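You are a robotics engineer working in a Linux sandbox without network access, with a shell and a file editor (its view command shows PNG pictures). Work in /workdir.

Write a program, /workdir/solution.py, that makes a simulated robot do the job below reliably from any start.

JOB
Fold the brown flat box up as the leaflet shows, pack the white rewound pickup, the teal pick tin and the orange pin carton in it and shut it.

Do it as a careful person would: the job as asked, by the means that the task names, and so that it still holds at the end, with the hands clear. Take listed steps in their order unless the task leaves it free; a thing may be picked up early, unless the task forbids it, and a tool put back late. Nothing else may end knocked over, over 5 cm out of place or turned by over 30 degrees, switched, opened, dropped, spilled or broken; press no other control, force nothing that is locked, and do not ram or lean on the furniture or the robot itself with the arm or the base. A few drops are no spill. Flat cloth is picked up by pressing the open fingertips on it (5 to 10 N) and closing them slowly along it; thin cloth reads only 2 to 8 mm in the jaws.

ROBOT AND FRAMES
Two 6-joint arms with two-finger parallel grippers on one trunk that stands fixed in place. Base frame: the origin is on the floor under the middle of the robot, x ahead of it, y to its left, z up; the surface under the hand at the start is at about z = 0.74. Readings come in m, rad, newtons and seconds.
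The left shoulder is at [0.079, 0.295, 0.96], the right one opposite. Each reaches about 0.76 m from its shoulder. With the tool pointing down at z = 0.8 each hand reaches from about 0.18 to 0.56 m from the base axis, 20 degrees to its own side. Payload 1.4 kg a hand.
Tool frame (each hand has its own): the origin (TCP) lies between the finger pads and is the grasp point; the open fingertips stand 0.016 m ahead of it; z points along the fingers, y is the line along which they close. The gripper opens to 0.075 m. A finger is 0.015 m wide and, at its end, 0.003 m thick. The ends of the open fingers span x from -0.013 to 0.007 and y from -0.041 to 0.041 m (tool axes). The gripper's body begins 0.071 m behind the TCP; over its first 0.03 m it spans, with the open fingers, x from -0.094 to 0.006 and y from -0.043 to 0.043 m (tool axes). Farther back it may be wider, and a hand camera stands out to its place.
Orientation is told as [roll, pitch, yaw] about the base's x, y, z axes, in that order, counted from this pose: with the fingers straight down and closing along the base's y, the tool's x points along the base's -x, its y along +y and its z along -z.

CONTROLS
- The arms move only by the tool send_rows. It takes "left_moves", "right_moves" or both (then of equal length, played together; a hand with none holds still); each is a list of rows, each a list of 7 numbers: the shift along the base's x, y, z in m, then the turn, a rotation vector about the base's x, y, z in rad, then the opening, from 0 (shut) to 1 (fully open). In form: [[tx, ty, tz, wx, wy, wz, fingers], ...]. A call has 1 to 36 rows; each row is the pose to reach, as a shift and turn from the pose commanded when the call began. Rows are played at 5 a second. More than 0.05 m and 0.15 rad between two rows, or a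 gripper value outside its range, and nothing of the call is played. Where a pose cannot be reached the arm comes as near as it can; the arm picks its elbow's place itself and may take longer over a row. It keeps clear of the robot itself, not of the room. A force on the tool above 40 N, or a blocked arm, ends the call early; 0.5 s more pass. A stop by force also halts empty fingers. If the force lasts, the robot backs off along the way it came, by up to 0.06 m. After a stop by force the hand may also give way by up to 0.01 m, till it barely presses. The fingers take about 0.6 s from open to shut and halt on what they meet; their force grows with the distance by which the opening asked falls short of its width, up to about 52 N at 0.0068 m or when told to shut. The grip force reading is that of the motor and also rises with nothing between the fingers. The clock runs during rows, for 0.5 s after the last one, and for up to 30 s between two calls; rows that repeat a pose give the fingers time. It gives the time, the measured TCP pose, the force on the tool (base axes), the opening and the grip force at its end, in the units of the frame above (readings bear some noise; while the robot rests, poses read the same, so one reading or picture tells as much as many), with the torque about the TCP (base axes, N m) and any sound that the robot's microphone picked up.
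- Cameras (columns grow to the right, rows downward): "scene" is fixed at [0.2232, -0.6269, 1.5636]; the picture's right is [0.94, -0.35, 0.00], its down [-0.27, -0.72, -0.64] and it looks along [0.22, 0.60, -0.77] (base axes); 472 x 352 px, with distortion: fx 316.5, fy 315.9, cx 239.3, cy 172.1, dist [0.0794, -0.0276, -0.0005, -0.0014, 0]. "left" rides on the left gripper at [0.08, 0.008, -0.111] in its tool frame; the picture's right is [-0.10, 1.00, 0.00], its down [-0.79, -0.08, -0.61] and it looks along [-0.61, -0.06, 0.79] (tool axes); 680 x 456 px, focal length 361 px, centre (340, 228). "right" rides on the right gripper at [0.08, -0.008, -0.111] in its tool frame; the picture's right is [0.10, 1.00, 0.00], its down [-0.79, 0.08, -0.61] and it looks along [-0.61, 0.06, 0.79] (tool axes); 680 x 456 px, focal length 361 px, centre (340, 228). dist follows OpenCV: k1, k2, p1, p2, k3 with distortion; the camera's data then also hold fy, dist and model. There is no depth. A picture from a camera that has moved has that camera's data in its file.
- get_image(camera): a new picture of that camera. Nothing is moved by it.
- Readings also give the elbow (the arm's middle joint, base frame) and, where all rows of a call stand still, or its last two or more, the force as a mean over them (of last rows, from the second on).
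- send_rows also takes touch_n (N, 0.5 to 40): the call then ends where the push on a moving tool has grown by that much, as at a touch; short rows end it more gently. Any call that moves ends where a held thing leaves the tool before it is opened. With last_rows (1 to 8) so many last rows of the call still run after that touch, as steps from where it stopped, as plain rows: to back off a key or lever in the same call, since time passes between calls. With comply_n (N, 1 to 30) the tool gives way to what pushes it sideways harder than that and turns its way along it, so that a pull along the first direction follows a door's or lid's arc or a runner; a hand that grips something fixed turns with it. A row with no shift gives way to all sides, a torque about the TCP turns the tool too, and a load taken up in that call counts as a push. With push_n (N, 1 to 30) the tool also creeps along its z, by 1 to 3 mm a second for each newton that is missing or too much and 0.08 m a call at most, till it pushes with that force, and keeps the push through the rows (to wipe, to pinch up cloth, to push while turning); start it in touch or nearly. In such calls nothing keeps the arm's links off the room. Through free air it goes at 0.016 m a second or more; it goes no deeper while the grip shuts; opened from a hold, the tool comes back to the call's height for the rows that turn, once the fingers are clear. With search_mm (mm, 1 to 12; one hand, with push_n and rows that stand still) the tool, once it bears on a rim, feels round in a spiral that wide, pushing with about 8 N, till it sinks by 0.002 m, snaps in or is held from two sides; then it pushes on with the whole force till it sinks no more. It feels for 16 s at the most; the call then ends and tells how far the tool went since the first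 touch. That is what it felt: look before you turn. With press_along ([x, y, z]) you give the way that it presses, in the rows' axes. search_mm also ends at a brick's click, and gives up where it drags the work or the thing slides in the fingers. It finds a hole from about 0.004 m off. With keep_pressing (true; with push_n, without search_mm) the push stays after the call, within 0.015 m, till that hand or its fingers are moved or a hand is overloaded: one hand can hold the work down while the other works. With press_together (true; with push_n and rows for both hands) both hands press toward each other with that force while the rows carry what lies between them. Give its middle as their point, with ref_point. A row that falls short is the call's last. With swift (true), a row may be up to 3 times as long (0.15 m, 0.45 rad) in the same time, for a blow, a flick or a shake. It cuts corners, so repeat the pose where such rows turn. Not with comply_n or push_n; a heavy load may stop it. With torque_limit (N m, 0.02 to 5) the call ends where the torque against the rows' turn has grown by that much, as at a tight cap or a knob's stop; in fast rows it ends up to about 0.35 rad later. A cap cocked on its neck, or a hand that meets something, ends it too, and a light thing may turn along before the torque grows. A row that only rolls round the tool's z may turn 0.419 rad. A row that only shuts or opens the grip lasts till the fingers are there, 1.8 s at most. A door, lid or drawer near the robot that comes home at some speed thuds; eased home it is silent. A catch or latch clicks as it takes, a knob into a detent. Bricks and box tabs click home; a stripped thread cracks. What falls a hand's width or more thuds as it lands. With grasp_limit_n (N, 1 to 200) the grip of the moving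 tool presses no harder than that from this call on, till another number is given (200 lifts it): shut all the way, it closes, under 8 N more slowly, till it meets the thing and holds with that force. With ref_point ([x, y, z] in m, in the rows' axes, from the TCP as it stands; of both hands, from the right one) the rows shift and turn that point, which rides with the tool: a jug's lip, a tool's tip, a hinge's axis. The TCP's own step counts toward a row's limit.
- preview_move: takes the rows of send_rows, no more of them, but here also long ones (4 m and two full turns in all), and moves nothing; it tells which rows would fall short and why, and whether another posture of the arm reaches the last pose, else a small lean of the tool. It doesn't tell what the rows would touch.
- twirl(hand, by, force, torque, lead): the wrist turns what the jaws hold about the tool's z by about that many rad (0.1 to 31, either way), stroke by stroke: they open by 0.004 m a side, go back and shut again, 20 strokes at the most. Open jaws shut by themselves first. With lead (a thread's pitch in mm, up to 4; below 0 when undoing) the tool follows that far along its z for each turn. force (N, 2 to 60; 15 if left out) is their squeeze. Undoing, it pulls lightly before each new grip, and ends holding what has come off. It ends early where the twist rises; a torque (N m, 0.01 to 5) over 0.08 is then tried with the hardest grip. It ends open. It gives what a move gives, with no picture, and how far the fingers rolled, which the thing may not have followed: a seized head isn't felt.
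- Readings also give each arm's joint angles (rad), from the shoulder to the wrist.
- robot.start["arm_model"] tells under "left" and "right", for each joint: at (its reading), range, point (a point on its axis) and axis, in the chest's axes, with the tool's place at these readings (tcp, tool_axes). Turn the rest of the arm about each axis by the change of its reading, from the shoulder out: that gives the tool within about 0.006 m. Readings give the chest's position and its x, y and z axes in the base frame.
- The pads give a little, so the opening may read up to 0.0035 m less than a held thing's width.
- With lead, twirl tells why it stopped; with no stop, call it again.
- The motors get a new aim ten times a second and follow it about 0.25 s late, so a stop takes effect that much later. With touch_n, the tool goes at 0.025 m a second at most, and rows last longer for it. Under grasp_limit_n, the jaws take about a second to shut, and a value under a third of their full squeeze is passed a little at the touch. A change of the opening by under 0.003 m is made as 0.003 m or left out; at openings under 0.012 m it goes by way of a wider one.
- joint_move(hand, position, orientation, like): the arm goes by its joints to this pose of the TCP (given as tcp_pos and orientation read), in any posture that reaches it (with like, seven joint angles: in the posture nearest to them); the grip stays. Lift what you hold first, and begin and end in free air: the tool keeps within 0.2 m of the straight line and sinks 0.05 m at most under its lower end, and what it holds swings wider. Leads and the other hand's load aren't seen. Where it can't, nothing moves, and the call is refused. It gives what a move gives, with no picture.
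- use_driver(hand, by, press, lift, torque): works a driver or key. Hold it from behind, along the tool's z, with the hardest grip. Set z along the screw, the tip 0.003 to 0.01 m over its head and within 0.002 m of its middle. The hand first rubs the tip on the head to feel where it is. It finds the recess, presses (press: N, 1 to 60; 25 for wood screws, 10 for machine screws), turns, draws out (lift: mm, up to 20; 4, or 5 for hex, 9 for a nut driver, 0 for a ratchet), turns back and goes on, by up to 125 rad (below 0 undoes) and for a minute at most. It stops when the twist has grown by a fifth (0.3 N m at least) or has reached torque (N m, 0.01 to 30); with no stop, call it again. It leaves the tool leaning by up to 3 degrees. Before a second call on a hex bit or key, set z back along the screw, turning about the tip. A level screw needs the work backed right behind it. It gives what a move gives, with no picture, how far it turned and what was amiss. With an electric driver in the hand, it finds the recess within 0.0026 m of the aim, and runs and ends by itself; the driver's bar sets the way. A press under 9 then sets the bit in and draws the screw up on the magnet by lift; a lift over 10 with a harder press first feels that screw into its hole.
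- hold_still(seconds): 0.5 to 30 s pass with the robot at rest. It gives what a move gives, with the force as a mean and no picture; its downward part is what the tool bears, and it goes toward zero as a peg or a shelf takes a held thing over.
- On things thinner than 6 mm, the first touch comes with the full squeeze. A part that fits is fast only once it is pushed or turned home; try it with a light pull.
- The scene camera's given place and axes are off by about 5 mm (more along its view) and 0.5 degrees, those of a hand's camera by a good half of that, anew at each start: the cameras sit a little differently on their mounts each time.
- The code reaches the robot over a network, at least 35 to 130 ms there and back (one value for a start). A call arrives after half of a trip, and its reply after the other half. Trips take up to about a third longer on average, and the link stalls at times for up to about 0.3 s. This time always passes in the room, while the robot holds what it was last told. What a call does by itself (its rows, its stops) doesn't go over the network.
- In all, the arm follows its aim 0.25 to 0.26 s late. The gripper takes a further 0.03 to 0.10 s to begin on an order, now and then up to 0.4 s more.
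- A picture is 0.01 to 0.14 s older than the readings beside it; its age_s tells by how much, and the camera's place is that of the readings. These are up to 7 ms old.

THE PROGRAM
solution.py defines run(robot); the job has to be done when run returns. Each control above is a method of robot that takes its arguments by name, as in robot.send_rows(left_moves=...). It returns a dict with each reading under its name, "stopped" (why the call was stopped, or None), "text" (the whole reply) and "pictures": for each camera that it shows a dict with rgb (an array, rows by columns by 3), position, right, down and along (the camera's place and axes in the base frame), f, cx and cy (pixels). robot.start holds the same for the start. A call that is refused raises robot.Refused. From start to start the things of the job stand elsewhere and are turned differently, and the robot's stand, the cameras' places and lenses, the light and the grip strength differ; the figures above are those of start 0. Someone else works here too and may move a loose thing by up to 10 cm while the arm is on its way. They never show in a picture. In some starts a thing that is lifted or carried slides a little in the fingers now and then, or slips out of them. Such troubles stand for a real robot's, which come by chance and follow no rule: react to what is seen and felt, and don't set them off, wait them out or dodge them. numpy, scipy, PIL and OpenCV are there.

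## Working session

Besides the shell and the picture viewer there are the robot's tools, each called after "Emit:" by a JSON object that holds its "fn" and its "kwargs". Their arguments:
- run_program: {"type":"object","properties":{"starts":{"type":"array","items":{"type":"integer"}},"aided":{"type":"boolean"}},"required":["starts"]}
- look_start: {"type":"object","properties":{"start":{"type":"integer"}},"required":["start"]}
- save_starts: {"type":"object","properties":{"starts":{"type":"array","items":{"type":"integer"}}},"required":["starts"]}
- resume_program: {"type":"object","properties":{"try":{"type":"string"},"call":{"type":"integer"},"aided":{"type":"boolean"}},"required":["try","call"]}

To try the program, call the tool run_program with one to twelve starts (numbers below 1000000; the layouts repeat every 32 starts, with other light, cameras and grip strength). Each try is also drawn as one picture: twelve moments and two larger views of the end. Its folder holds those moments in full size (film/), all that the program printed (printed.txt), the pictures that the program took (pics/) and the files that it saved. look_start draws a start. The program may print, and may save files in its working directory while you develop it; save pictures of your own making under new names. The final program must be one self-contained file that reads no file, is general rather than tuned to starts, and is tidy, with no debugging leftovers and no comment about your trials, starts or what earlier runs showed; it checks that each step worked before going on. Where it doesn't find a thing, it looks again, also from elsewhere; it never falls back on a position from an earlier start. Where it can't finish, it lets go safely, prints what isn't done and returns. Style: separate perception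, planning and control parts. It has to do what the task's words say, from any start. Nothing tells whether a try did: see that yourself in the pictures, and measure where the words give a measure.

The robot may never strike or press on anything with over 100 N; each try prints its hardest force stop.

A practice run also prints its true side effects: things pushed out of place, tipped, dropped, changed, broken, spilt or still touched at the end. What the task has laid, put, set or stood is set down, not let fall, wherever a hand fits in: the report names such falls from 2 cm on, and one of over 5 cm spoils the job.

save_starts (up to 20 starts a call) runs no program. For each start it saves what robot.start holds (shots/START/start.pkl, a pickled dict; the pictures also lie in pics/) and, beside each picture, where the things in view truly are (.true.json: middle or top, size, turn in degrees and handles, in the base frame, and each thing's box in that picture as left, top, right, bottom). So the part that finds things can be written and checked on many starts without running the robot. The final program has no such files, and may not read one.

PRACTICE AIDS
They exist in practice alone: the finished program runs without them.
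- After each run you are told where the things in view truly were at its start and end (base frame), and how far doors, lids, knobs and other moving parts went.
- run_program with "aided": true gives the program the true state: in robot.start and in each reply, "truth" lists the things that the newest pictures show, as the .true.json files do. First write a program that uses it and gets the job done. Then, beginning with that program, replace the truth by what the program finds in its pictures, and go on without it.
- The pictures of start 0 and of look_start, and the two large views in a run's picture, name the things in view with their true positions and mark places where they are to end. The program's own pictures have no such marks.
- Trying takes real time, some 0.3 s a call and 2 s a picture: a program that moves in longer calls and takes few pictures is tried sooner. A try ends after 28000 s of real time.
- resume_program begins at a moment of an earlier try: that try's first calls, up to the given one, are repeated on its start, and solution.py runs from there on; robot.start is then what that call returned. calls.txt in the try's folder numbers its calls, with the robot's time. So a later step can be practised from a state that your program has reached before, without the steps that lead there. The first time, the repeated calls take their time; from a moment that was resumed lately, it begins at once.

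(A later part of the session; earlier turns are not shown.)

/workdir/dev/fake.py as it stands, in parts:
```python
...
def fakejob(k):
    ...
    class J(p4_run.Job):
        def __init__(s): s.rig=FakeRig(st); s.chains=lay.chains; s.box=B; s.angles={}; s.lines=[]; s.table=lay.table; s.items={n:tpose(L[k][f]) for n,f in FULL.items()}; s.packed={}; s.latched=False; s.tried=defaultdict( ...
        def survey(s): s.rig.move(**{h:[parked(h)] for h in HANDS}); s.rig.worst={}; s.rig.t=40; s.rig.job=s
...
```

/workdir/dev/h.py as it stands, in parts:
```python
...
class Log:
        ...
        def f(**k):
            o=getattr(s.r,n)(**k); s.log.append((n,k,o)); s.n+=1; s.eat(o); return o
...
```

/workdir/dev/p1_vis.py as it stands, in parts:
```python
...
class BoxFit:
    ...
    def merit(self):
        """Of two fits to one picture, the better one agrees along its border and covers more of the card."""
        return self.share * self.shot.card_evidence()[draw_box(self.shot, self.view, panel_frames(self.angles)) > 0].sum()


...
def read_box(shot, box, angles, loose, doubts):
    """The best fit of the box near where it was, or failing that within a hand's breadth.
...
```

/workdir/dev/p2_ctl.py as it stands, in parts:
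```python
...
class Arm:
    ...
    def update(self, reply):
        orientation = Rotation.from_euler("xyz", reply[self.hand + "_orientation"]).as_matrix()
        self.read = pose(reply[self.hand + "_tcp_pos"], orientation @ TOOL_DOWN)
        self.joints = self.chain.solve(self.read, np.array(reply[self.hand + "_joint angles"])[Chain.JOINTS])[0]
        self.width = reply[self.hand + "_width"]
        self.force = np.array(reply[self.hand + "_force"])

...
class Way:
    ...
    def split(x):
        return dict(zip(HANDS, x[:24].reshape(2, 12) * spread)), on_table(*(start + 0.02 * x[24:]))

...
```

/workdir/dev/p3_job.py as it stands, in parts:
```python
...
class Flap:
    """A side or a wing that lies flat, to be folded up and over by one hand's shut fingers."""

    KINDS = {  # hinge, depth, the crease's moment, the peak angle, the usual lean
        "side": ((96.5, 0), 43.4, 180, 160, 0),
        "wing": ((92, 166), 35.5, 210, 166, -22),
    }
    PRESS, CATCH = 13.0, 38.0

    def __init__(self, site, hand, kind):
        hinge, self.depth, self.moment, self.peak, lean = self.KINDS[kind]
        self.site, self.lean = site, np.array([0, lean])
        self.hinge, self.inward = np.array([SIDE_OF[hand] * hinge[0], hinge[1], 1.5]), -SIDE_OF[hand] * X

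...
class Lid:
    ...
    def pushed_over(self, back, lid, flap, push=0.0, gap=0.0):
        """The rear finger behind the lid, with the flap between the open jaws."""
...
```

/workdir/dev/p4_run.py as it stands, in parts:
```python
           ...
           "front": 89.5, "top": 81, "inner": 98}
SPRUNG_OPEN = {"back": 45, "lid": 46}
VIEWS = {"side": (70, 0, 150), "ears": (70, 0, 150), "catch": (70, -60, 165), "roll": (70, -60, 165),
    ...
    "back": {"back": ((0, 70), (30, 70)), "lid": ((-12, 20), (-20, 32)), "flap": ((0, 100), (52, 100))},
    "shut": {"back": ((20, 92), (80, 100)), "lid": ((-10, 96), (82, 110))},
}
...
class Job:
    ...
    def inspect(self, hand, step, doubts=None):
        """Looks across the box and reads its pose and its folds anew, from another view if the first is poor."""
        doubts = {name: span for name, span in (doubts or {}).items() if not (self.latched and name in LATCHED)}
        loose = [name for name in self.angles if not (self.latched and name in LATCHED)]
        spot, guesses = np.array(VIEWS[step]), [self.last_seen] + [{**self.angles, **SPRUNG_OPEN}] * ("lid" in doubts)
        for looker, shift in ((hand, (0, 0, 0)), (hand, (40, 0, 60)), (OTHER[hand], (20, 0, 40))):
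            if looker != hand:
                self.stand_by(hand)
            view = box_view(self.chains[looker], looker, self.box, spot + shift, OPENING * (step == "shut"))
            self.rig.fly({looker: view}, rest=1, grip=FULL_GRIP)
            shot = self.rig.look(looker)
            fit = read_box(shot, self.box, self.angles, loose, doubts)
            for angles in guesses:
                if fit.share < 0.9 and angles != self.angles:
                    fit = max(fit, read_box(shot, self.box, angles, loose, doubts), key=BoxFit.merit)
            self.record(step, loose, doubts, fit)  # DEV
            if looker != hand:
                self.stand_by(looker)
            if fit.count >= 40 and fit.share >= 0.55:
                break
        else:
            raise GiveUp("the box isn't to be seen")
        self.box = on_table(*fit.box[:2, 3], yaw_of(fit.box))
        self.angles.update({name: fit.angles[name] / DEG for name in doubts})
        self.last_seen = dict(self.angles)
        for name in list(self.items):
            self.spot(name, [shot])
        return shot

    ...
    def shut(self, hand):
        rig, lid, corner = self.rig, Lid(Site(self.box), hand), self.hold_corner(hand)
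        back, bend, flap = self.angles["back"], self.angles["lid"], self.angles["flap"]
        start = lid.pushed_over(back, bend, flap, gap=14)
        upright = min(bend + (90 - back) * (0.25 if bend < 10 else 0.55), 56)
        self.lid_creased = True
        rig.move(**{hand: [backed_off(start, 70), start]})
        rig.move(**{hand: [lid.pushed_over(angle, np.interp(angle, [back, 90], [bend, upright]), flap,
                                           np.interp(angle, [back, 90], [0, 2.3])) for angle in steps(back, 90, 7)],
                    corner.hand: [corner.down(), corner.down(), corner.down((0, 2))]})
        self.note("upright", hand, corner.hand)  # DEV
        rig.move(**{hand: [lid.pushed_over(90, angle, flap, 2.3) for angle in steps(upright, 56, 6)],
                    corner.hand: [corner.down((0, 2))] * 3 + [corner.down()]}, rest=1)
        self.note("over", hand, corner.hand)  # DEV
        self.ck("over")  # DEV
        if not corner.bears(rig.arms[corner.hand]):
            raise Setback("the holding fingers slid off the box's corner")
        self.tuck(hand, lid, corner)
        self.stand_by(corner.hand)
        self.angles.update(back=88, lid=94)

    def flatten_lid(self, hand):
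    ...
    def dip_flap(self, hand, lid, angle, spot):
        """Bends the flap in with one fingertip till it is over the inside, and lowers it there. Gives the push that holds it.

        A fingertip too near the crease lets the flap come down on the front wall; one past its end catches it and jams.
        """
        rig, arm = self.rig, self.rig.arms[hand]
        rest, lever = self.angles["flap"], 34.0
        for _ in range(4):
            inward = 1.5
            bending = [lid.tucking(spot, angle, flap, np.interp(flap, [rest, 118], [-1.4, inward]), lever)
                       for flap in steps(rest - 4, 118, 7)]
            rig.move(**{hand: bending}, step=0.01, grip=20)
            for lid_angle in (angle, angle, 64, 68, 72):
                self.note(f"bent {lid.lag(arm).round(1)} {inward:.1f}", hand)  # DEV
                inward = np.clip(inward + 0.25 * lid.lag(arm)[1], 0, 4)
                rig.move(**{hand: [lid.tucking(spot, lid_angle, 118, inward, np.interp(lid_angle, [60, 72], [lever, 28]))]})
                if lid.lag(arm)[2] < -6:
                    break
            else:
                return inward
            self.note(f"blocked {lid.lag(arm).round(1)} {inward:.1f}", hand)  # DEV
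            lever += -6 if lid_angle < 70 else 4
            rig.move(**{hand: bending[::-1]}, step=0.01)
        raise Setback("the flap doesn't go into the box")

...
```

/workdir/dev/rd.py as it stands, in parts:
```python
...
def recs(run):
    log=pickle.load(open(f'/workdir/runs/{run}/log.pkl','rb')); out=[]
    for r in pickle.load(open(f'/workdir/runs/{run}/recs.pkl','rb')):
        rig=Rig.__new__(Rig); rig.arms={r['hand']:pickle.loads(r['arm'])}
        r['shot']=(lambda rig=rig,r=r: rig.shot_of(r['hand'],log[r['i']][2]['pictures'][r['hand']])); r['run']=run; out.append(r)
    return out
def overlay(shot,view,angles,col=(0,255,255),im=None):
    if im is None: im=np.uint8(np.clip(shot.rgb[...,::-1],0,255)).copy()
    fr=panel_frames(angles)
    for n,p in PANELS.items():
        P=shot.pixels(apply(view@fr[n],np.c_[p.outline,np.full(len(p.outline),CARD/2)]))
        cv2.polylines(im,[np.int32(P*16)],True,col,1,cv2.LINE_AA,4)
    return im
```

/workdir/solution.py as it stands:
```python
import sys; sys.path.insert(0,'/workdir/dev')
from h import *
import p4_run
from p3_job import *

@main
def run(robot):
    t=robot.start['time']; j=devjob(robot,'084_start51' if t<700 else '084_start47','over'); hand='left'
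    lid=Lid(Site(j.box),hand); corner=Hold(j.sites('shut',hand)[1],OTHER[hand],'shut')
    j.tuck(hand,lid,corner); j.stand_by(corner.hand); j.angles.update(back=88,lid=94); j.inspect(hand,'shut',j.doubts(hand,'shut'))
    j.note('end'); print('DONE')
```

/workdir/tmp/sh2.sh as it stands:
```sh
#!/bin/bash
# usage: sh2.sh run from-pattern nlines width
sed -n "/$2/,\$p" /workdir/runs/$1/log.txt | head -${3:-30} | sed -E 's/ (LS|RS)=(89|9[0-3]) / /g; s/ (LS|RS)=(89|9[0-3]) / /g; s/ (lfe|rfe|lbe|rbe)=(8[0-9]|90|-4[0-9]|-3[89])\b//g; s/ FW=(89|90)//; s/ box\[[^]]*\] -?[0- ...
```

Emit:
{"fn": "resume_program", "kwargs": {"try": "084_start51", "call": 240, "aided": true}}

```text
start 51: the program ran to its end; ended at 698 s after 16 calls; force stops 0; side effects: none; picture: runs/088_start51/film.png
truly, at the start (base frame, m): brown flat box middle [0.434, 0.029, 0.741], turned -86.0 degrees; white rewound pickup middle [0.322, 0.26, 0.749], turned 179.0 degrees; brown flat box inside top [0.436, 0.029, 0.743], turned -86.0 degrees; teal pick tin middle [0.456, -0.211, 0.748], turned 92.0 degrees; orange pin carton middle [0.561, -0.158, 0.748], turned 1.0 degrees; brown flat box left front ear middle [0.346, 0.141, 0.741], turned to -0.0 degrees (shut 90.0, open 0.0); brown flat box left side middle [0.426, 0.147, 0.741], turned to 0.0 degrees (shut 90.0, open 0.0); black amplifier knob middle [0.35, -0.48, 0.749], turned -105.0 degrees; black amplifier knob middle [0.35, -0.42, 0.749], turned -130.0 degrees; brown flat box left back ear middle [0.504, 0.152, 0.741], turned to 0.0 degrees (shut 90.0, open 0.0); brown flat box front wall middle [0.356, 0.023, 0.741], turned to -0.0 degrees (shut 90.0, open 0.0); brown flat box wall top middle [0.331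, 0.022, 0.741], turned to -0.0 degrees (shut 90.0, open 0.0); brown flat box inner wall middle [0.307, 0.02, 0.741], turned to -0.0 degrees (shut 90.0, open 0.0); rectifier valve middle [0.408, -0.331, 0.794], turned -55.0 degrees; brown flat box back wall middle [0.512, 0.034, 0.741], turned to -0.0 degrees (shut 90.0, open 0.0); brown flat box left lid wing middle [0.58, 0.146, 0.741], turned to 0.0 degrees (shut 90.0, open 0.0)
truly, at the end (base frame, m): brown flat box inside top [0.426, 0.027, 0.743], turned -88.0 degrees; small valve middle [0.408, -0.279, 0.778], turned -90.0 degrees; brown flat box right side middle [0.429, -0.07, 0.763], turned to 89.6 degrees (shut 90.0, open 0.0); small valve middle [0.47, -0.279, 0.778], turned -90.0 degrees; brown flat box right lid wing middle [0.433, -0.062, 0.766], turned to 100.3 degrees (shut 90.0, open 0.0); brown flat box left lid wing middle [0.425, 0.118, 0.766], turned to 92.2 degrees (shut 90.0, open 0.0); brown flat box left side middle [0.421, 0.123, 0.763], turned to 89.9 degrees (shut 90.0, open 0.0); brown flat box right front ear middle [0.374, -0.045, 0.763], turned to 89.5 degrees (shut 90.0, open 0.0); rectifier valve middle [0.408, -0.331, 0.794], turned -55.0 degrees; brown flat box lid middle [0.43, 0.027, 0.781], turned to 94.6 degrees (shut 90.0, open 0.0); small valve middle [0.532, -0.279, 0.778], turned -90.0 degrees; brown flat box wall top middle [0.371, 0.024, 0.784], turned to 92.6 degrees (shut 90.0, open 0.0); power valve middle [0.47, -0.331, 0.788], turned -70.0 degrees; valve block middle [0.47, -0.305, 0.749], turned -90.0 degrees; brown flat box back wall middle [0.482, 0.029, 0.763], turned to 89.1 degrees (shut 90.0, open 0.0); brown flat box inner wall middle [0.375, 0.024, 0.763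], turned to 86.5 degrees (shut 90.0, open 0.0)
truly, parts that move: brown flat box left front ear turns from 90 (shut) to 0 (open) degrees: -0 at the start, -0 to -0 on the way, -0 at the end; brown flat box left side turns from 90 (shut) to 0 (open) degrees: 0 at the start, 0 to 89.9 on the way, 89.9 at the end; brown flat box left back ear turns from 90 (shut) to 0 (open) degrees: 0 at the start, 0 to 89.5 on the way, 89.5 at the end; brown flat box front wall turns from 90 (shut) to 0 (open) degrees: -0 at the start, -0 to 89.3 on the way, 89.3 at the end; brown flat box wall top turns from 90 (shut) to 0 (open) degrees: -0 at the start, -0 to 92.6 on the way, 92.6 at the end; brown flat box inner wall turns from 90 (shut) to 0 (open) degrees: -0 at the start, -0 to 86.5 on the way, 86.5 at the end; brown flat box back wall turns from 90 (shut) to 0 (open) degrees: -0 at the start, -0 to 89.8 on the way, 89.1 at the end; brown flat box left lid wing turns from 90 (shut) to 0 (open) degrees: 0 at the start, 0 to 92.2 on the way, 92.2 at the end
DONE
```

```bash
cd /workdir; tmp/sh2.sh 088_start51 '.' 30 150 | sed -E 's/ (top|IW|lw|rw|rbe|lbe|lfe|FW)=[0-9/]+//g' | uniq
```

```text
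  eases shut [([0.0,0.0,0.0],np.float64(0.0)),([0.0,0.0,0.0],np.float64(0.0))]
[241] 672s bent [2.4 8.1 4.6] 1.5: BW=84 lid=74 flap=93 |l [-14.4,-22.9,68.6] P[1.0,4.3,-2.0] w42
[242] 673s bent [2.9 4.7 3. ] 3.5: BW=84 lid=74 flap=99 |l [-14.9,-19.5,70.2] P[1.3,4.6,-2.2] w42
[243] 674s bent [3.  2.3 1.6] 4.0: BW=84 lid=73 flap=101 |l [-15.0,-17.1,71.6] P[1.6,5.7,-3.2] w42
[244] 675s bent [2.5 1.4 2.8] 4.0: BW=85 lid=79 flap=103 |l [-14.5,-19.6,61.3] P[0.8,4.2,-0.7] w42
[245] 676s bent [2.5 1.  1.1] 4.0: BW=86 lid=80 flap=102 |l [-14.5,-20.5,58.7] P[1.6,6.0,-3.0] w42
[246] 676s dipped [2.5 0.8 0.2]: BW=86 lid=82 flap=100 |l [-14.5,-21.4,55.4] P[2.0,6.6,-4.4] w42
[249] 680s low [ 0.8 -1.1 -2.4]: BW=86 lid=84 flap=106 |l [-12.8,-20.0,52.6] P[2.3,4.6,-6.3] w41
[250] 684s peeled: BW=87 lid=88 flap=90 |l [-11.3,-28.8,50.8] P[-0.7,-2.3,-0.9] w58
[251] 685s pressed: BW=90 lid=94 flap=86 |l [-13.6,-32.3,45.9] P[-0.1,-1.6,-6.8] w62
[253] 694s shut: BW=89 lid=95 flap=85 |l [-12.6,-36.3,117.1] P[0.3,-0.5,1.4] w62
  [256] fit shut l n273 s0.99 d[-0.0,-6.6,-0.6] -0.5 BW?=88/89 lid?=82/95/90/90 flap=62/85
[256] 698s end: lid=95
DONE
```

```bash
cd /workdir; cat dev/rd.py dev/t_read.py; sed -n '/^class BoxFit/,/^class MountFit/p' dev/p1_vis.py; ls runs/088_start51/pics
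```

```text
"""offline replay of inspections"""
from h import *
from p4_run import *
def recs(run):
    log=pickle.load(open(f'/workdir/runs/{run}/log.pkl','rb')); out=[]
    for r in pickle.load(open(f'/workdir/runs/{run}/recs.pkl','rb')):
        rig=Rig.__new__(Rig); rig.arms={r['hand']:pickle.loads(r['arm'])}
        r['shot']=(lambda rig=rig,r=r: rig.shot_of(r['hand'],log[r['i']][2]['pictures'][r['hand']])); r['run']=run; out.append(r)
    return out
def overlay(shot,view,angles,col=(0,255,255),im=None):
    if im is None: im=np.uint8(np.clip(shot.rgb[...,::-1],0,255)).copy()
    fr=panel_frames(angles)
    for n,p in PANELS.items():
        P=shot.pixels(apply(view@fr[n],np.c_[p.outline,np.full(len(p.outline),CARD/2)]))
        cv2.polylines(im,[np.int32(P*16)],True,col,1,cv2.LINE_AA,4)
    return im
from rd import *
import p1_vis
for run in sys.argv[1:]:
    line=[]
    for r in recs(run):
        if not r['doubts']: continue
        s=r['shot'](); f=read_box(s,r['box'],r['angles'],r['loose'],r['doubts'])
        line+=[f"{r['i']}:{SHORT[NAMES[k]]}={f.angles[k]/DEG:.0f}/{r['truth'].get(k)}" for k in r['doubts'] if abs(f.angles[k]/DEG-r['truth'].get(k,0))>3.5]+['.']
    print(run,' '.join(line))
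class BoxFit:
    """The box's pose and fold angles, fitted to its silhouette in one picture.

    spread holds the uncertainty of the turn and the shift in the box's axes; loose maps the folds that
    may have moved to their uncertainty.
    """

    def __init__(self, shot, box, angles, spread, loose=None, spans=(20, 14, 9, 6, 4, 3)):
        loose = loose or {}
        scale = np.r_[spread, list(loose.values())]
        view = inverse(shot.camera) @ box

        def state(x):
            change = x * scale
            bent = {name: angles.get(name, 0.0) + step for name, step in zip(loose, change[6:])}
            return nudged(view, change), {**angles, **bent}

        x = np.zeros(len(scale))
        for span in spans:
            matches = Matches(shot, *state(x), span)
            solution = least_squares(lambda x: np.r_[softened(matches.errors(*state(x)), span), x], x, max_nfev=15)
            x = solution.x
        self.shot = shot
        self.view, self.angles = state(x)
        self.box = shot.camera @ self.view
        self.information = (solution.jac.T @ solution.jac / np.outer(scale, scale))[:6, :6]
        self.agreeing = matches.names[np.abs(matches.errors(self.view, self.angles)) < 1.2]
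        self.expected = matches.expected
        self.count = len(self.agreeing)
        self.share = self.count / max(len(self.expected), 1)

    def merit(self):
        """Of two fits to one picture, the better one agrees along its border and covers more of the card."""
        return self.share * self.shot.card_evidence()[draw_box(self.shot, self.view, panel_frames(self.angles)) > 0].sum()


def fit_blank(shot, guess):
    """The flat blank as seen by a camera whose pose is known only roughly."""
    return BoxFit(shot, guess, {}, np.r_[[0.06] * 3, [0.02] * 3])


def branch(name):
    """A panel and all that hang on it."""
    return [name] + [far for near, panel in PANELS.items() if panel.parent == name for far in branch(near)]


def scan_fold(shot, view, angles, name, choices):
    """The angle of a fold at which the box best covers the card in a picture, with its cut edges on sharp lines."""
    rest = draw_box(shot, view, {key: frame for key, frame in panel_frames(angles).items() if key not in branch(name)})
    border = cv2.morphologyEx(rest, cv2.MORPH_GRADIENT, np.ones((7, 7), np.uint8))
    evidence, edges = shot.card_evidence(), shot.cut_edges()
    edges = np.where(border > 0, np.minimum(edges, UNSEEN_EDGE), edges)
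    chosen = np.isin(RIM_NAMES, branch(name)) & RIM_CUT
    area = cv2.contourArea(np.float32(PANELS[name].outline * shot.focal[0] / np.linalg.norm(view[:3, 3])))
    scores = []
    for angle in choices:
        frames = panel_frames({**angles, name: angle})
        pixels = shot.pixels(apply(view, fold_points(frames, RIM_NAMES[chosen], RIM_POINTS[chosen])))
        sharp = np.where(shot.inside(pixels), sample(edges, pixels), UNSEEN_EDGE)
        scores.append(sharp.mean() + 0.5 * evidence[draw_box(shot, view, frames) > 0].sum() / area)
    shot.scores = scores  # DEV
    return choices[np.argmax(scores)]


def read_box(shot, box, angles, loose, doubts):
    """The best fit of the box near where it was, or failing that within a hand's breadth.

    Loose folds may have moved a little; doubts maps those that may be anywhere to their ranges. All in degrees.
    """
    angles = {name: angle * DEG for name, angle in angles.items()}
    loose = {name: 6 * DEG for name in (*loose, *doubts)}
    spread = np.array([0.015, 0.015, 0.04, 0.006, 0.006, 0.002])
    fit = BoxFit(shot, box, angles, spread, loose)
    if fit.share < 0.8:
        found = search_box([shot], box, angles, 0.13, np.arange(-45, 46, 3))
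        fit = max(fit, BoxFit(shot, found, angles, spread, loose), key=BoxFit.merit)
    if not doubts:
        return fit
    angles = dict(fit.angles)
    for name, (low, high) in doubts.items():
        angles[name] = scan_fold(shot, fit.view, angles, name, np.arange(low, high + 1, 2) * DEG)
    return BoxFit(shot, on_table(*fit.box[:2, 3], yaw_of(fit.box)), angles, spread, loose, spans=(9, 6, 4, 3))


class MountFit:
302_left.json
302_left.png
```

```bash
cd /workdir; cat > tmp/v1.py <<'E'
import sys; sys.path.insert(0,'/workdir/dev')
from rd import *
r=recs('088_start51')[0]; s=r['shot'](); f=read_box(s,r['box'],r['angles'],r['loose'],r['doubts'])
print({k:round(v/DEG) for k,v in f.angles.items()},r['angles'],r['loose'],np.round(s.scores,2))
a=overlay(s,f.view,f.angles); b=overlay(s,f.view,{**f.angles,'lid':95*DEG,'flap':85*DEG})
cv2.imwrite('tmp/m.png',np.hstack([a[::-1,::-1],b[::-1,::-1]]))
E
OMP_NUM_THREADS=1 python3 tmp/v1.py
```

```text
{'left side': 90, 'left front ear': 90, 'left back ear': 82, 'right side': 90, 'right front ear': 90, 'right back ear': 82, 'front': 90, 'top': 81, 'inner': 98, 'left wing': 104, 'right wing': 102, 'back': 88, 'lid': 82, 'flap': 62} {'left side': 90, 'left front ear': 90, 'left back ear': np.float64(84.0), 'right side': 90, 'right front ear': 90, 'right back ear': np.float64(82.0), 'front': 89.5, 'top': 81, 'inner': 98, 'left wing': np.float64(104.20638535787918), 'right wing': np.float64(104.0138756399065), 'back': 88, 'lid': 94, 'flap': np.float64(59.95714672936597)} ['left back ear', 'right back ear', 'left wing', 'right wing', 'back', 'lid', 'flap'] [0.7 0.7 0.7 0.7 0.8 0.7 0.8 0.8 0.8 0.8 0.8 0.8 0.8 0.8 0.8 0.8 0.8 0.8 0.8 0.8 0.7 0.7 0.7 0.7 0.7 0.7 0.6 0.6 0.6 0.6 0.7 0.7 0.7 0.7 0.8 0.7 0.7 0.7 0.7 0.7 0.7 0.7 0.7 0.8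 0.8 0.8 0.9 0.9 1.  1.  1.  1.  1.1 1.3]
```

View /workdir/tmp/m.png

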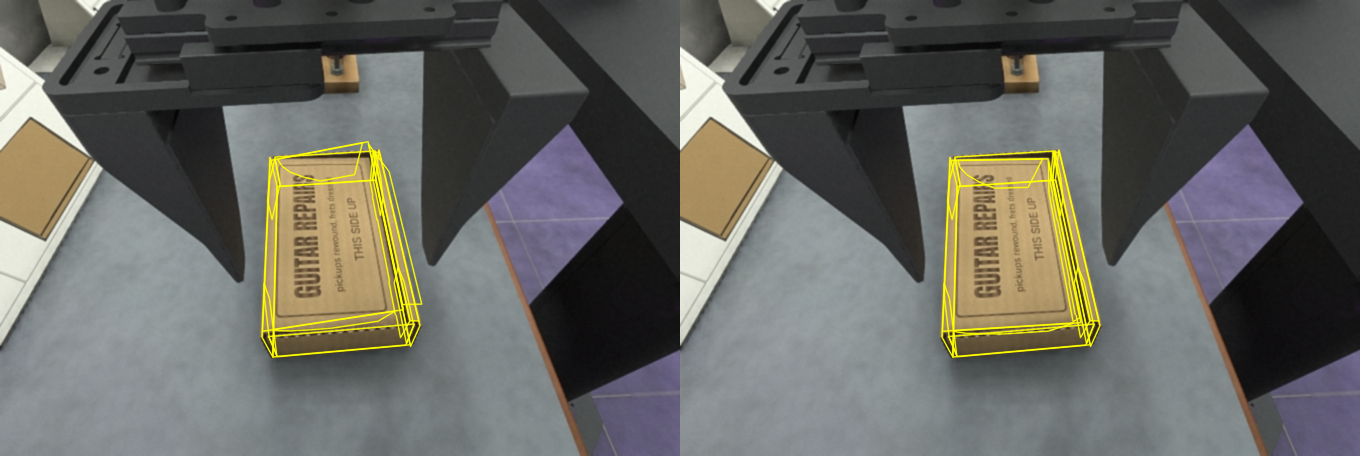

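```bash
cd /workdir; python3 - <<'E'
p='dev/p4_run.py'; s=open(p).read()
s=s.replace('''"shut": {"back": ((20, 92), (80, 100)), "lid": ((-10, 96), (82, 110))},''','''"shut": {"back": ((20, 92), (80, 100)), "lid": ((-10, 96), (82, 110))},''')
s=s.replace("        self.angles.update(back=88, lid=94)\n","        self.angles.update(back=88, lid=94, flap=86)\n")
s=s.replace('''        back, bend, flap = self.angles["back"], self.angles["lid"], self.angles["flap"]
        start = lid.pushed_over(''','''        back, bend, flap = self.angles["back"], self.angles["lid"], min(self.angles["flap"], 70)
        start = lid.pushed_over(''')
s=s.replace('''rest, lever = self.angles["flap"], 34.0''','''rest, lever = min(self.angles["flap"], 70), 34.0''')
s=s.replace('''SPRUNG_OPEN = {"back": 45, "lid": 46}''','''SPRUNG_OPEN = {"back": 48, "lid": 48, "flap": 66}''')
open(p,'w').write(s)
E
cat > tmp/v2.py <<'E'
import sys,glob; sys.path.insert(0,'/workdir/dev')
from rd import *
for d in sorted(glob.glob('runs/08[1-8]_start*')):
    run=d.split('/')[1]
    try: R=recs(run)
    except Exception: continue
    for r in R:
        if r['step']=='shut' and 'lid' in r['doubts']:
            s=r['shot'](); out=[]
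            for ang in ([{**r['angles'],'flap':86}] if r['angles']['lid']>90 else [r['angles']])+[{**r['angles'],**SPRUNG_OPEN}]:
                f=read_box(s,r['box'],ang,r['loose'],r['doubts']); out.append(f"{f.angles['back']/DEG:.0f},{f.angles['lid']/DEG:.0f} s{f.share:.2f} m{f.merit():.0f}")
            print(run,r['i'],out,r['truth']['back'],r['truth']['lid'],flush=True)
E
OMP_NUM_THREADS=1 python3 tmp/v2.py
```

```text
081_start34 294 ['86,90 s0.99 m24869', '86,90 s0.99 m24945'] 87 96
081_start39 260 ['87,90 s0.97 m25047', '86,90 s0.97 m25029'] 87 95
081_start43 298 ['86,90 s0.97 m25807', '86,91 s0.96 m25740'] 87 95
081_start45 284 ['87,90 s0.97 m25550', '87,90 s0.97 m25465'] 87 96
081_start46 284 ['87,90 s0.98 m24343', '86,90 s0.98 m24264'] 87 95
081_start50 270 ['87,90 s0.97 m24490', '87,90 s0.98 m24757'] 87 96
084_start44 282 ['87,90 s0.98 m26515', '86,90 s0.97 m26253'] 87 96
084_start47 309 ['48,42 s0.97 m16761', '48,43 s0.98 m16898'] 85 42
084_start47 312 ['48,43 s0.97 m17143', '48,43 s0.97 m17143'] 85 42
084_start48 308 ['87,90 s0.97 m24632', '87,90 s0.96 m24377'] 87 95
084_start49 332 ['87,90 s0.96 m25974', '87,90 s0.96 m26146'] 87 95
084_start51 254 ['87,90 s0.86 m6750', '52,52 s0.98 m10301'] 80 53
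084_start51 257 ['52,53 s0.96 m9891', '52,53 s0.96 m9844'] 80 53
084_start53 304 ['86,90 s0.98 m26217', '86,90 s0.98 m26382'] 87 94
084_start54 267 ['86,90 s0.92 m24951', '86,90 s0.92 m25054'] 87 95
084_start57 270 ['86,91 s0.94 m22766', '86,91 s0.95 m22892'] 87 95
084_start58 272 ['86,90 s0.98 m25279', '86,90 s0.98 m25291'] 87 96
085_start51 16 ['89,88 s0.99 m24983', '88,88 s0.99 m24942'] 89 95
086_start51 19 ['87,90 s0.98 m25860', '87,90 s0.96 m25437'] 87 95
088_start51 16 ['88,88 s0.98 m25710', '88,88 s0.98 m25604'] 89 95
```

```bash
cd /workdir; python3 - <<'E'
p='dev/p4_run.py'; s=open(p).read()
s=s.replace("if fit.share < 0.9 and angles != self.angles:","if (fit.share < 0.9 or \"lid\" in doubts) and angles != self.angles:")
open(p,'w').write(s)
p='dev/p3_job.py'; s=open(p).read()
s=s.replace('"wing": ((92, 166), 35.5, 210, 166, -22)','"wing": ((92, 166), 35.5, 210, 164, -22)')
open(p,'w').write(s)
p='dev/fake.py'; s=open(p).read()
s=s.replace("s.latched=False;","s.latched=s.lid_creased=False;")
open(p,'w').write(s)
E
cd dev; export OMP_NUM_THREADS=1; (python3 fake.py 20 24 23 27 28 > ../tmp/f1.txt 2>&1 &); python3 fake.py 8 29 30 31 > ../tmp/f2.txt 2>&1; sleep 45; cat ../tmp/f1.txt ../tmp/f2.txt | cut -c1-600
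```

```text
20 598 >r(340,98,-73) touch/l{rbody: 8} >l(347,92,-87) back/l{rbody: 7} back/r{lbody: 7} touch/r{rbody: 8} hooked/r{rbody: 6} up/r{rbody: 6} rolled/r{lbody: 7, hands: 3} r130/r{hands: 1} peak/l{lbody: 1} flap/l{lbody: 1} upright/l{lbody: 4}
24 584 >l(354,75,-90) touch/r{lbody: 8} back/l{rbody: 7} back/r{lbody: 7} touch/l{lbody: 8} hooked/l{lbody: 6} up/l{lbody: 6} rolled/l{rbody: 7, hands: 3} r130/l{hands: 1} peak/l{lbody: 1} flap/l{lbody: 1} upright/l{lbody: 4}
23 558 touch/r{lbody: 8} back/l{rbody: 7} back/r{lbody: 7} touch/l{lbody: 8} hooked/l{lbody: 6} up/l{lbody: 6} rolled/l{rbody: 7, hands: 3} r130/l{hands: 1} peak/r{rbody: 1} flap/r{rbody: 1} put/l{lbody: 4} view side/l{lbody: 2} upright/l{lbody: 4}
27 575 >l(393,-63,-90) touch/r{lbody: 8} back/l{rbody: 7} back/r{lbody: 7} touch/l{lbody: 8} hooked/l{lbody: 7} up/l{lbody: 7} rolled/l{rbody: 7, hands: 3} r130/l{hands: 1} peak/r{rbody: 1} flap/r{rbody: 1} upright/l{lbody: 4}
8 671 >l(293,138,-93) touch/r{lbody: 8} >l(300,31,-100) front second/l{lsl: 4} back/l{rbody: 4} view ears/l{rbody: 4} >l(293,85,-73) back/r{lbody: 3} view ears/r{lbody: 4} >l(327,71,-44) touch/r{lbody: 5} view catch/r{lbody: 5} rolled/r{lbody: 3} r130/r{lbody: 5} touch/l{rbody: 1} peak/l{rbody: 1} view wing/l{rbody: 1} >l(293,71,-84) >l(307,71,-74) wing held/r{rsl: 4} up/r{rsl: 5} peak/r{rbody: 1} flap/r{rbody: 1} upright/l{lbody: 4}
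29 575 >l(414,41,-83) touch/r{lbody: 8} back/l{rbody: 7} back/r{lbody: 7} rolled/l{rbody: 7, hands: 3} r130/l{hands: 1} caught 41 41/r{rbody: 6} peak/l{lbody: 1} flap/l{lbody: 1} upright/l{lbody: 4}
30 577 >l(380,-5,-83) touch/r{lbody: 8} back/l{rbody: 7} back/r{lbody: 7} touch/r{rbody: 8} hooked/r{rbody: 6} up/r{rbody: 6} rolled/l{rbody: 7, hands: 3} r130/l{hands: 1} peak/l{lbody: 1} flap/l{lbody: 1} upright/l{lbody: 4}
31 575 >r(394,-62,-94) touch/l{rbody: 8} back/l{rbody: 7} back/r{lbody: 7} touch/l{lbody: 8} hooked/l{lbody: 6} up/l{lbody: 6} rolled/l{rbody: 7, hands: 3} r130/l{hands: 1} caught 41 41/l{lbody: 6} peak/r{rbody: 1} flap/r{rbody: 1} upright/l{lbody: 4}
```

```bash
cd /workdir && ls && cat tmp/sol_full.py && wc -l dev/*.py
```

```text
dev
dev_bak1
dev_bak2
dev_bak3
dev_bak4
dev_bak5
dev_bak6
pics
runs
shots
solution.py
start0
tmp
import sys; sys.path.insert(0,'/workdir/dev')
from h import *
import p4_run

@main
def run(robot):
    j=devjob(robot); j.begin(); j.ck('s0')
    while j.stages: j.next_stage()
    j.finish(); j.note('end')
    print('DONE')
    29 dev/ba.py
    65 dev/base.py
    13 dev/build.py
    22 dev/cal1.py
    27 dev/clear.py
    14 dev/col.py
    57 dev/fake.py
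    66 dev/flat.py
    17 dev/g1.py
    87 dev/h.py
    13 dev/k1.py
     6 dev/lg.py
    21 dev/m0.py
     9 dev/m1.py
    15 dev/m2.py
    11 dev/mont.py
   283 dev/p0_geo.py
   448 dev/p1_vis.py
   313 dev/p2_ctl.py
   687 dev/p3_job.py
   725 dev/p4_run.py
    16 dev/plot.py
    16 dev/r1.py
    16 dev/rd.py
    29 dev/stiff.py
    12 dev/synth.py
    12 dev/t_8.py
    15 dev/t_find.py
    36 dev/t_items.py
    18 dev/t_k.py
    34 dev/t_keys.py
    11 dev/t_near.py
     9 dev/t_read.py
    18 dev/t_survey.py
    12 dev/t_turn.py
    19 dev/top.py
     9 dev/trace.py
     8 dev/zoom.py
  3218 total
```

```bash
cd /workdir && cp tmp/sol_full.py solution.py && cat dev/h.py && cat dev/build.py && cat tmp/short.sh tmp/sh2.sh; pgrep -af python | head
```

```text
"""experiment harness"""
from p2_ctl import *
import pickle,os,time,sys
from collections import Counter
np.set_printoptions(precision=1,suppress=True,linewidth=220)
SIGN={'left':1,'right':-1}
class Log:
    def __init__(s,robot): s.r=robot; s.start=robot.start; s.Refused=robot.Refused; s.log=[('start',{},robot.start)]; s.n=0; s.truth={}; s.eat(robot.start)
    def eat(s,o):
        s.fresh={t['name'].replace('brown flat box','').strip():t for t in o.get('truth') or []}; s.truth.update(s.fresh)
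    def __getattr__(s,n):
        def f(**k):
            o=getattr(s.r,n)(**k); s.log.append((n,k,o)); s.n+=1; s.eat(o); return o
        return f
    def save(s): pickle.dump(s.log,open('log.pkl','wb'))
SHORT={'left side':'LS','right side':'RS','left front ear':'lfe','right front ear':'rfe','left back ear':'lbe','right back ear':'rbe','front wall':'FW','wall top':'top','inner wall':'IW','back wall':'BW','lid':'lid','lid flap':'flap','left lid wing':'lw','right lid wing':'rw'}
HIDE=set(); RECS=[]
def ck(rig,name,**extra):
    pickle.dump(dict(n=rig.robot.n,arms=rig.arms,extra=extra),open(f'ck_{name}.pkl','wb')); open('cks.txt','a').write(f'{name} {rig.robot.n}\n')
def restore(robot,run,name):
    d=pickle.load(open(f'/workdir/runs/{run}/ck_{name}.pkl','rb')); rig=Rig.__new__(Rig); rig.robot=robot; rig.arms=d['arms']; rig.heard=[]; rig.reply=robot.start; robot.n=d['n']
    for a in rig.arms.values():
        if not hasattr(a.chain,'drift'): aim=a.aim; a.adopt(a.offsets,a.mount); a.aim=aim
        if not hasattr(a,'effort'): a.effort=np.zeros(3); a.aim=a.true_tool(a.chain.solve(a.told,a.joints)[0])
    return rig,d['extra']
def rep(rig,B,tag='',hands=HANDS):
    f=rig.robot.fresh; s=f'[{rig.robot.n}] {tag}: '+' '.join(f"{v}={f[k]['now']:.0f}" for k,v in SHORT.items() if k in f and abs(f[k]['now'])>.5 and v not in HIDE)
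    if '' in f: b=f['']; s+=f" box{(np.array(b['centre'])*1000).round().astype(int).tolist()} {b['yaw']:.0f} t{b['tilt']}"
    for h in hands:
        a=rig.arms[h]; s+=f" |{h[0]} tip{(apply(inverse(B)@a.tool,TIP)*1000).round(1).tolist()} P{(a.push@B[:3,:3]).round(1).tolist()} w{a.width*1000:.0f}"
    if rig.reply['stopped']: s+=' STOP '+rig.reply['stopped']
    if rig.heard: s+=' '+str(rig.heard); rig.heard=[]
    print(s)
def park(h): return hand_pose((.27,SIGN[h]*.33,.96),-SIGN[h]*.3)
def views(h,c):
    s=SIGN[h]
    return [hand_pose((c[0]-.03,c[1]+s*.10,.89),-s*.9,(0,s*.15)),hand_pose((c[0]-.07,c[1]+s*.03,.92),0),hand_pose((c[0]-.06,c[1]+s*.03,.87),-s*.3,(-.35,0)),hand_pose((c[0]-.04,c[1]-s*.04,.87),s*.7,(0,s*.3))]
def hp(B,tip,yaw=0,lean=(0,0),finger=0):
    """box frame, mm & degrees; yaw 0 = slanted edge toward lid"""
    return B@hand_pose(np.array(tip)*MM,(yaw+90)*DEG,np.array(lean)*DEG,finger*MM)
def W(B,tip,yaw=0,lean=(0,0),f=(0,0,0),w=0,finger=0):
    return Way(hp(B,tip,yaw,lean,finger),None if w is None else w*MM,B[:3,:3]@np.array(f,float))
def main(go):
    def run(robot):
        robot=Log(robot); out=sys.stdout; sys.stdout=open('log.txt','w',buffering=1)
        try: go(robot)
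        except (GiveUp,Setback) as e: print('GIVEUP',e)
        finally:
            robot.save(); sys.stdout=out; print(open('log.txt').read().splitlines()[-1][:150])
    return run
NAMES={'left side':'left side','right side':'right side','left front ear':'left front ear','right front ear':'right front ear','left back ear':'left back ear','right back ear':'right back ear','front':'front wall','top':'wall top','inner':'inner wall','back':'back wall','lid':'lid','flap':'lid flap','left wing':'left lid wing','right wing':'right lid wing'}
def true_angles(robot): return {k:robot.truth[v]['now']*DEG for k,v in NAMES.items() if v in robot.truth}
def refit(rig,h,B,angles,loose,spread=(.02,.02,.04,.005,.005,.002)):
    s=rig.look(h); f=BoxFit(s,B,{k:v*DEG for k,v in angles.items()},np.array(spread),{k:v*DEG for k,v in loose.items()},spans=(20,14,9,6,4,3))
    t=rig.robot.truth['']; Bn=on_table(*f.box[:2,3],yaw_of(f.box))
    print(f'  fit n{f.count} s{f.share:.2f}',(f.box[:3,3]*1000).round(1),round(yaw_of(f.box)/DEG,1),'true',t['centre'],t['yaw'],{k:round(f.angles[k]/DEG) for k in loose})
    return Bn,f
def devjob(robot,run=None,name=None):
    import p4_run
    class J(p4_run.Job):
        def note(s,tag,*hands): rep(s.rig,s.box,f"{s.rig.reply.get('time',0):.0f}s {tag}",hands)
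        def ck(s,name): ck(s.rig,name,B=s.box,state={k:v for k,v in s.__dict__.items() if k!='rig'})
        def record(s,step,loose,doubts,fit):
            r=s.rig.robot; tr={k:round(v/DEG) for k,v in true_angles(r).items()}; t=r.truth.get('')
            RECS.append(dict(i=len(r.log)-1,step=step,box=s.box,angles=dict(s.angles),loose=loose,doubts=doubts,truth=tr,tbox=t and truebox(r),hand=fit.shot.hand,arm=pickle.dumps(s.rig.arms[fit.shot.hand])))
            pickle.dump(RECS,open('recs.pkl','wb'))
            off=(apply(inverse(s.box),fit.box[:3,3])/MM).round(1).tolist()
            print(f'  [{r.n}] fit {step} {fit.shot.hand[0]} n{fit.count} s{fit.share:.2f} d{off} {wrap(yaw_of(fit.box)-yaw_of(s.box))/DEG:.1f}',
                  ' '.join(f"{SHORT[NAMES[k]]}{'?' if k in doubts else ''}={fit.angles[k]/DEG:.0f}/{tr.get(k)}" for k in dict.fromkeys([*doubts,*loose]) if k in doubts or abs(fit.angles[k]/DEG-tr.get(k,0))>5))
    j=J(robot)
    if run:
        j.rig,e=restore(robot,run,name); j.__dict__.update(e.get('state',{})); j.box=e['B']
    return j

def truebox(robot):
    t=robot.truth['']; return on_table(t['centre'][0],t['centre'][1],t['yaw']*DEG)

FRONT_DONE={'left side':90,'right side':90,'left front ear':90,'right front ear':90,'left back ear':84,'right back ear':84,'front':89.5,'top':81,'inner':98}

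def logged_shots(run,ckname='cal'):
    log=pickle.load(open(f'/workdir/runs/{run}/log.pkl','rb')); d=pickle.load(open(f'/workdir/runs/{run}/ck_{ckname}.pkl','rb'))
    rig=Rig.__new__(Rig); rig.arms=d['arms']; rig.heard=[]; out=[]
    for n,k,o in log[1:]:
        if n=='get_image':
            if k['camera']!='scene': out.append(rig.shot_of(k['camera'],o['pictures'][k['camera']]))
        elif 'left_tcp_pos' in o: rig.take(o)
    return rig,out,d['extra']['B']
"""concatenate the parts into one self-contained file"""
import re,sys
out=sys.argv[1] if len(sys.argv)>1 else '/workdir/solution.py'
parts=[]
for n in ('p0_geo','p1_vis','p2_ctl','p3_job','p4_run'):
    lines=[l.rstrip('\n') for l in open(f'/workdir/dev/{n}.py') if '# DEV' not in l]
    parts.append('\n'.join(lines).strip('\n'))
text='\n\n\n'.join(parts)+'\n'
text=re.sub(r'\n{3,}(    )',r'\n\n\1',text)
text=re.sub(r'\n{4,}','\n\n\n',text)
open(out,'w').write(text)
compile(text,out,'exec')
print(len(text.splitlines()),'lines')
#!/bin/bash
# usage: short.sh run pattern
f=/workdir/runs/$1/log.txt; [ -f $f ] || f=/workdir/runs/$1/printed.txt
sed -E 's/ (LS|RS)=(89|9[0-3]) / /g; s/ (LS|RS)=(89|9[0-3]) / /g; s/ (lfe|rfe|lbe|rbe)=(8[0-9]|90)\b//g; s/ box\[[^]]*\] -?[0-9]+ t0//' $f | grep -E "${2:-.}" | cut -c1-${3:-170}
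#!/bin/bash
# usage: sh2.sh run from-pattern nlines width
sed -n "/$2/,\$p" /workdir/runs/$1/log.txt | head -${3:-30} | sed -E 's/ (LS|RS)=(89|9[0-3]) / /g; s/ (LS|RS)=(89|9[0-3]) / /g; s/ (lfe|rfe|lbe|rbe)=(8[0-9]|90|-4[0-9]|-3[89])\b//g; s/ FW=(89|90)//; s/ box\[[^]]*\] -?[0-9]+ t0//; s/, /,/g; s/tip//g' | cut -c1-${4:-150}
```

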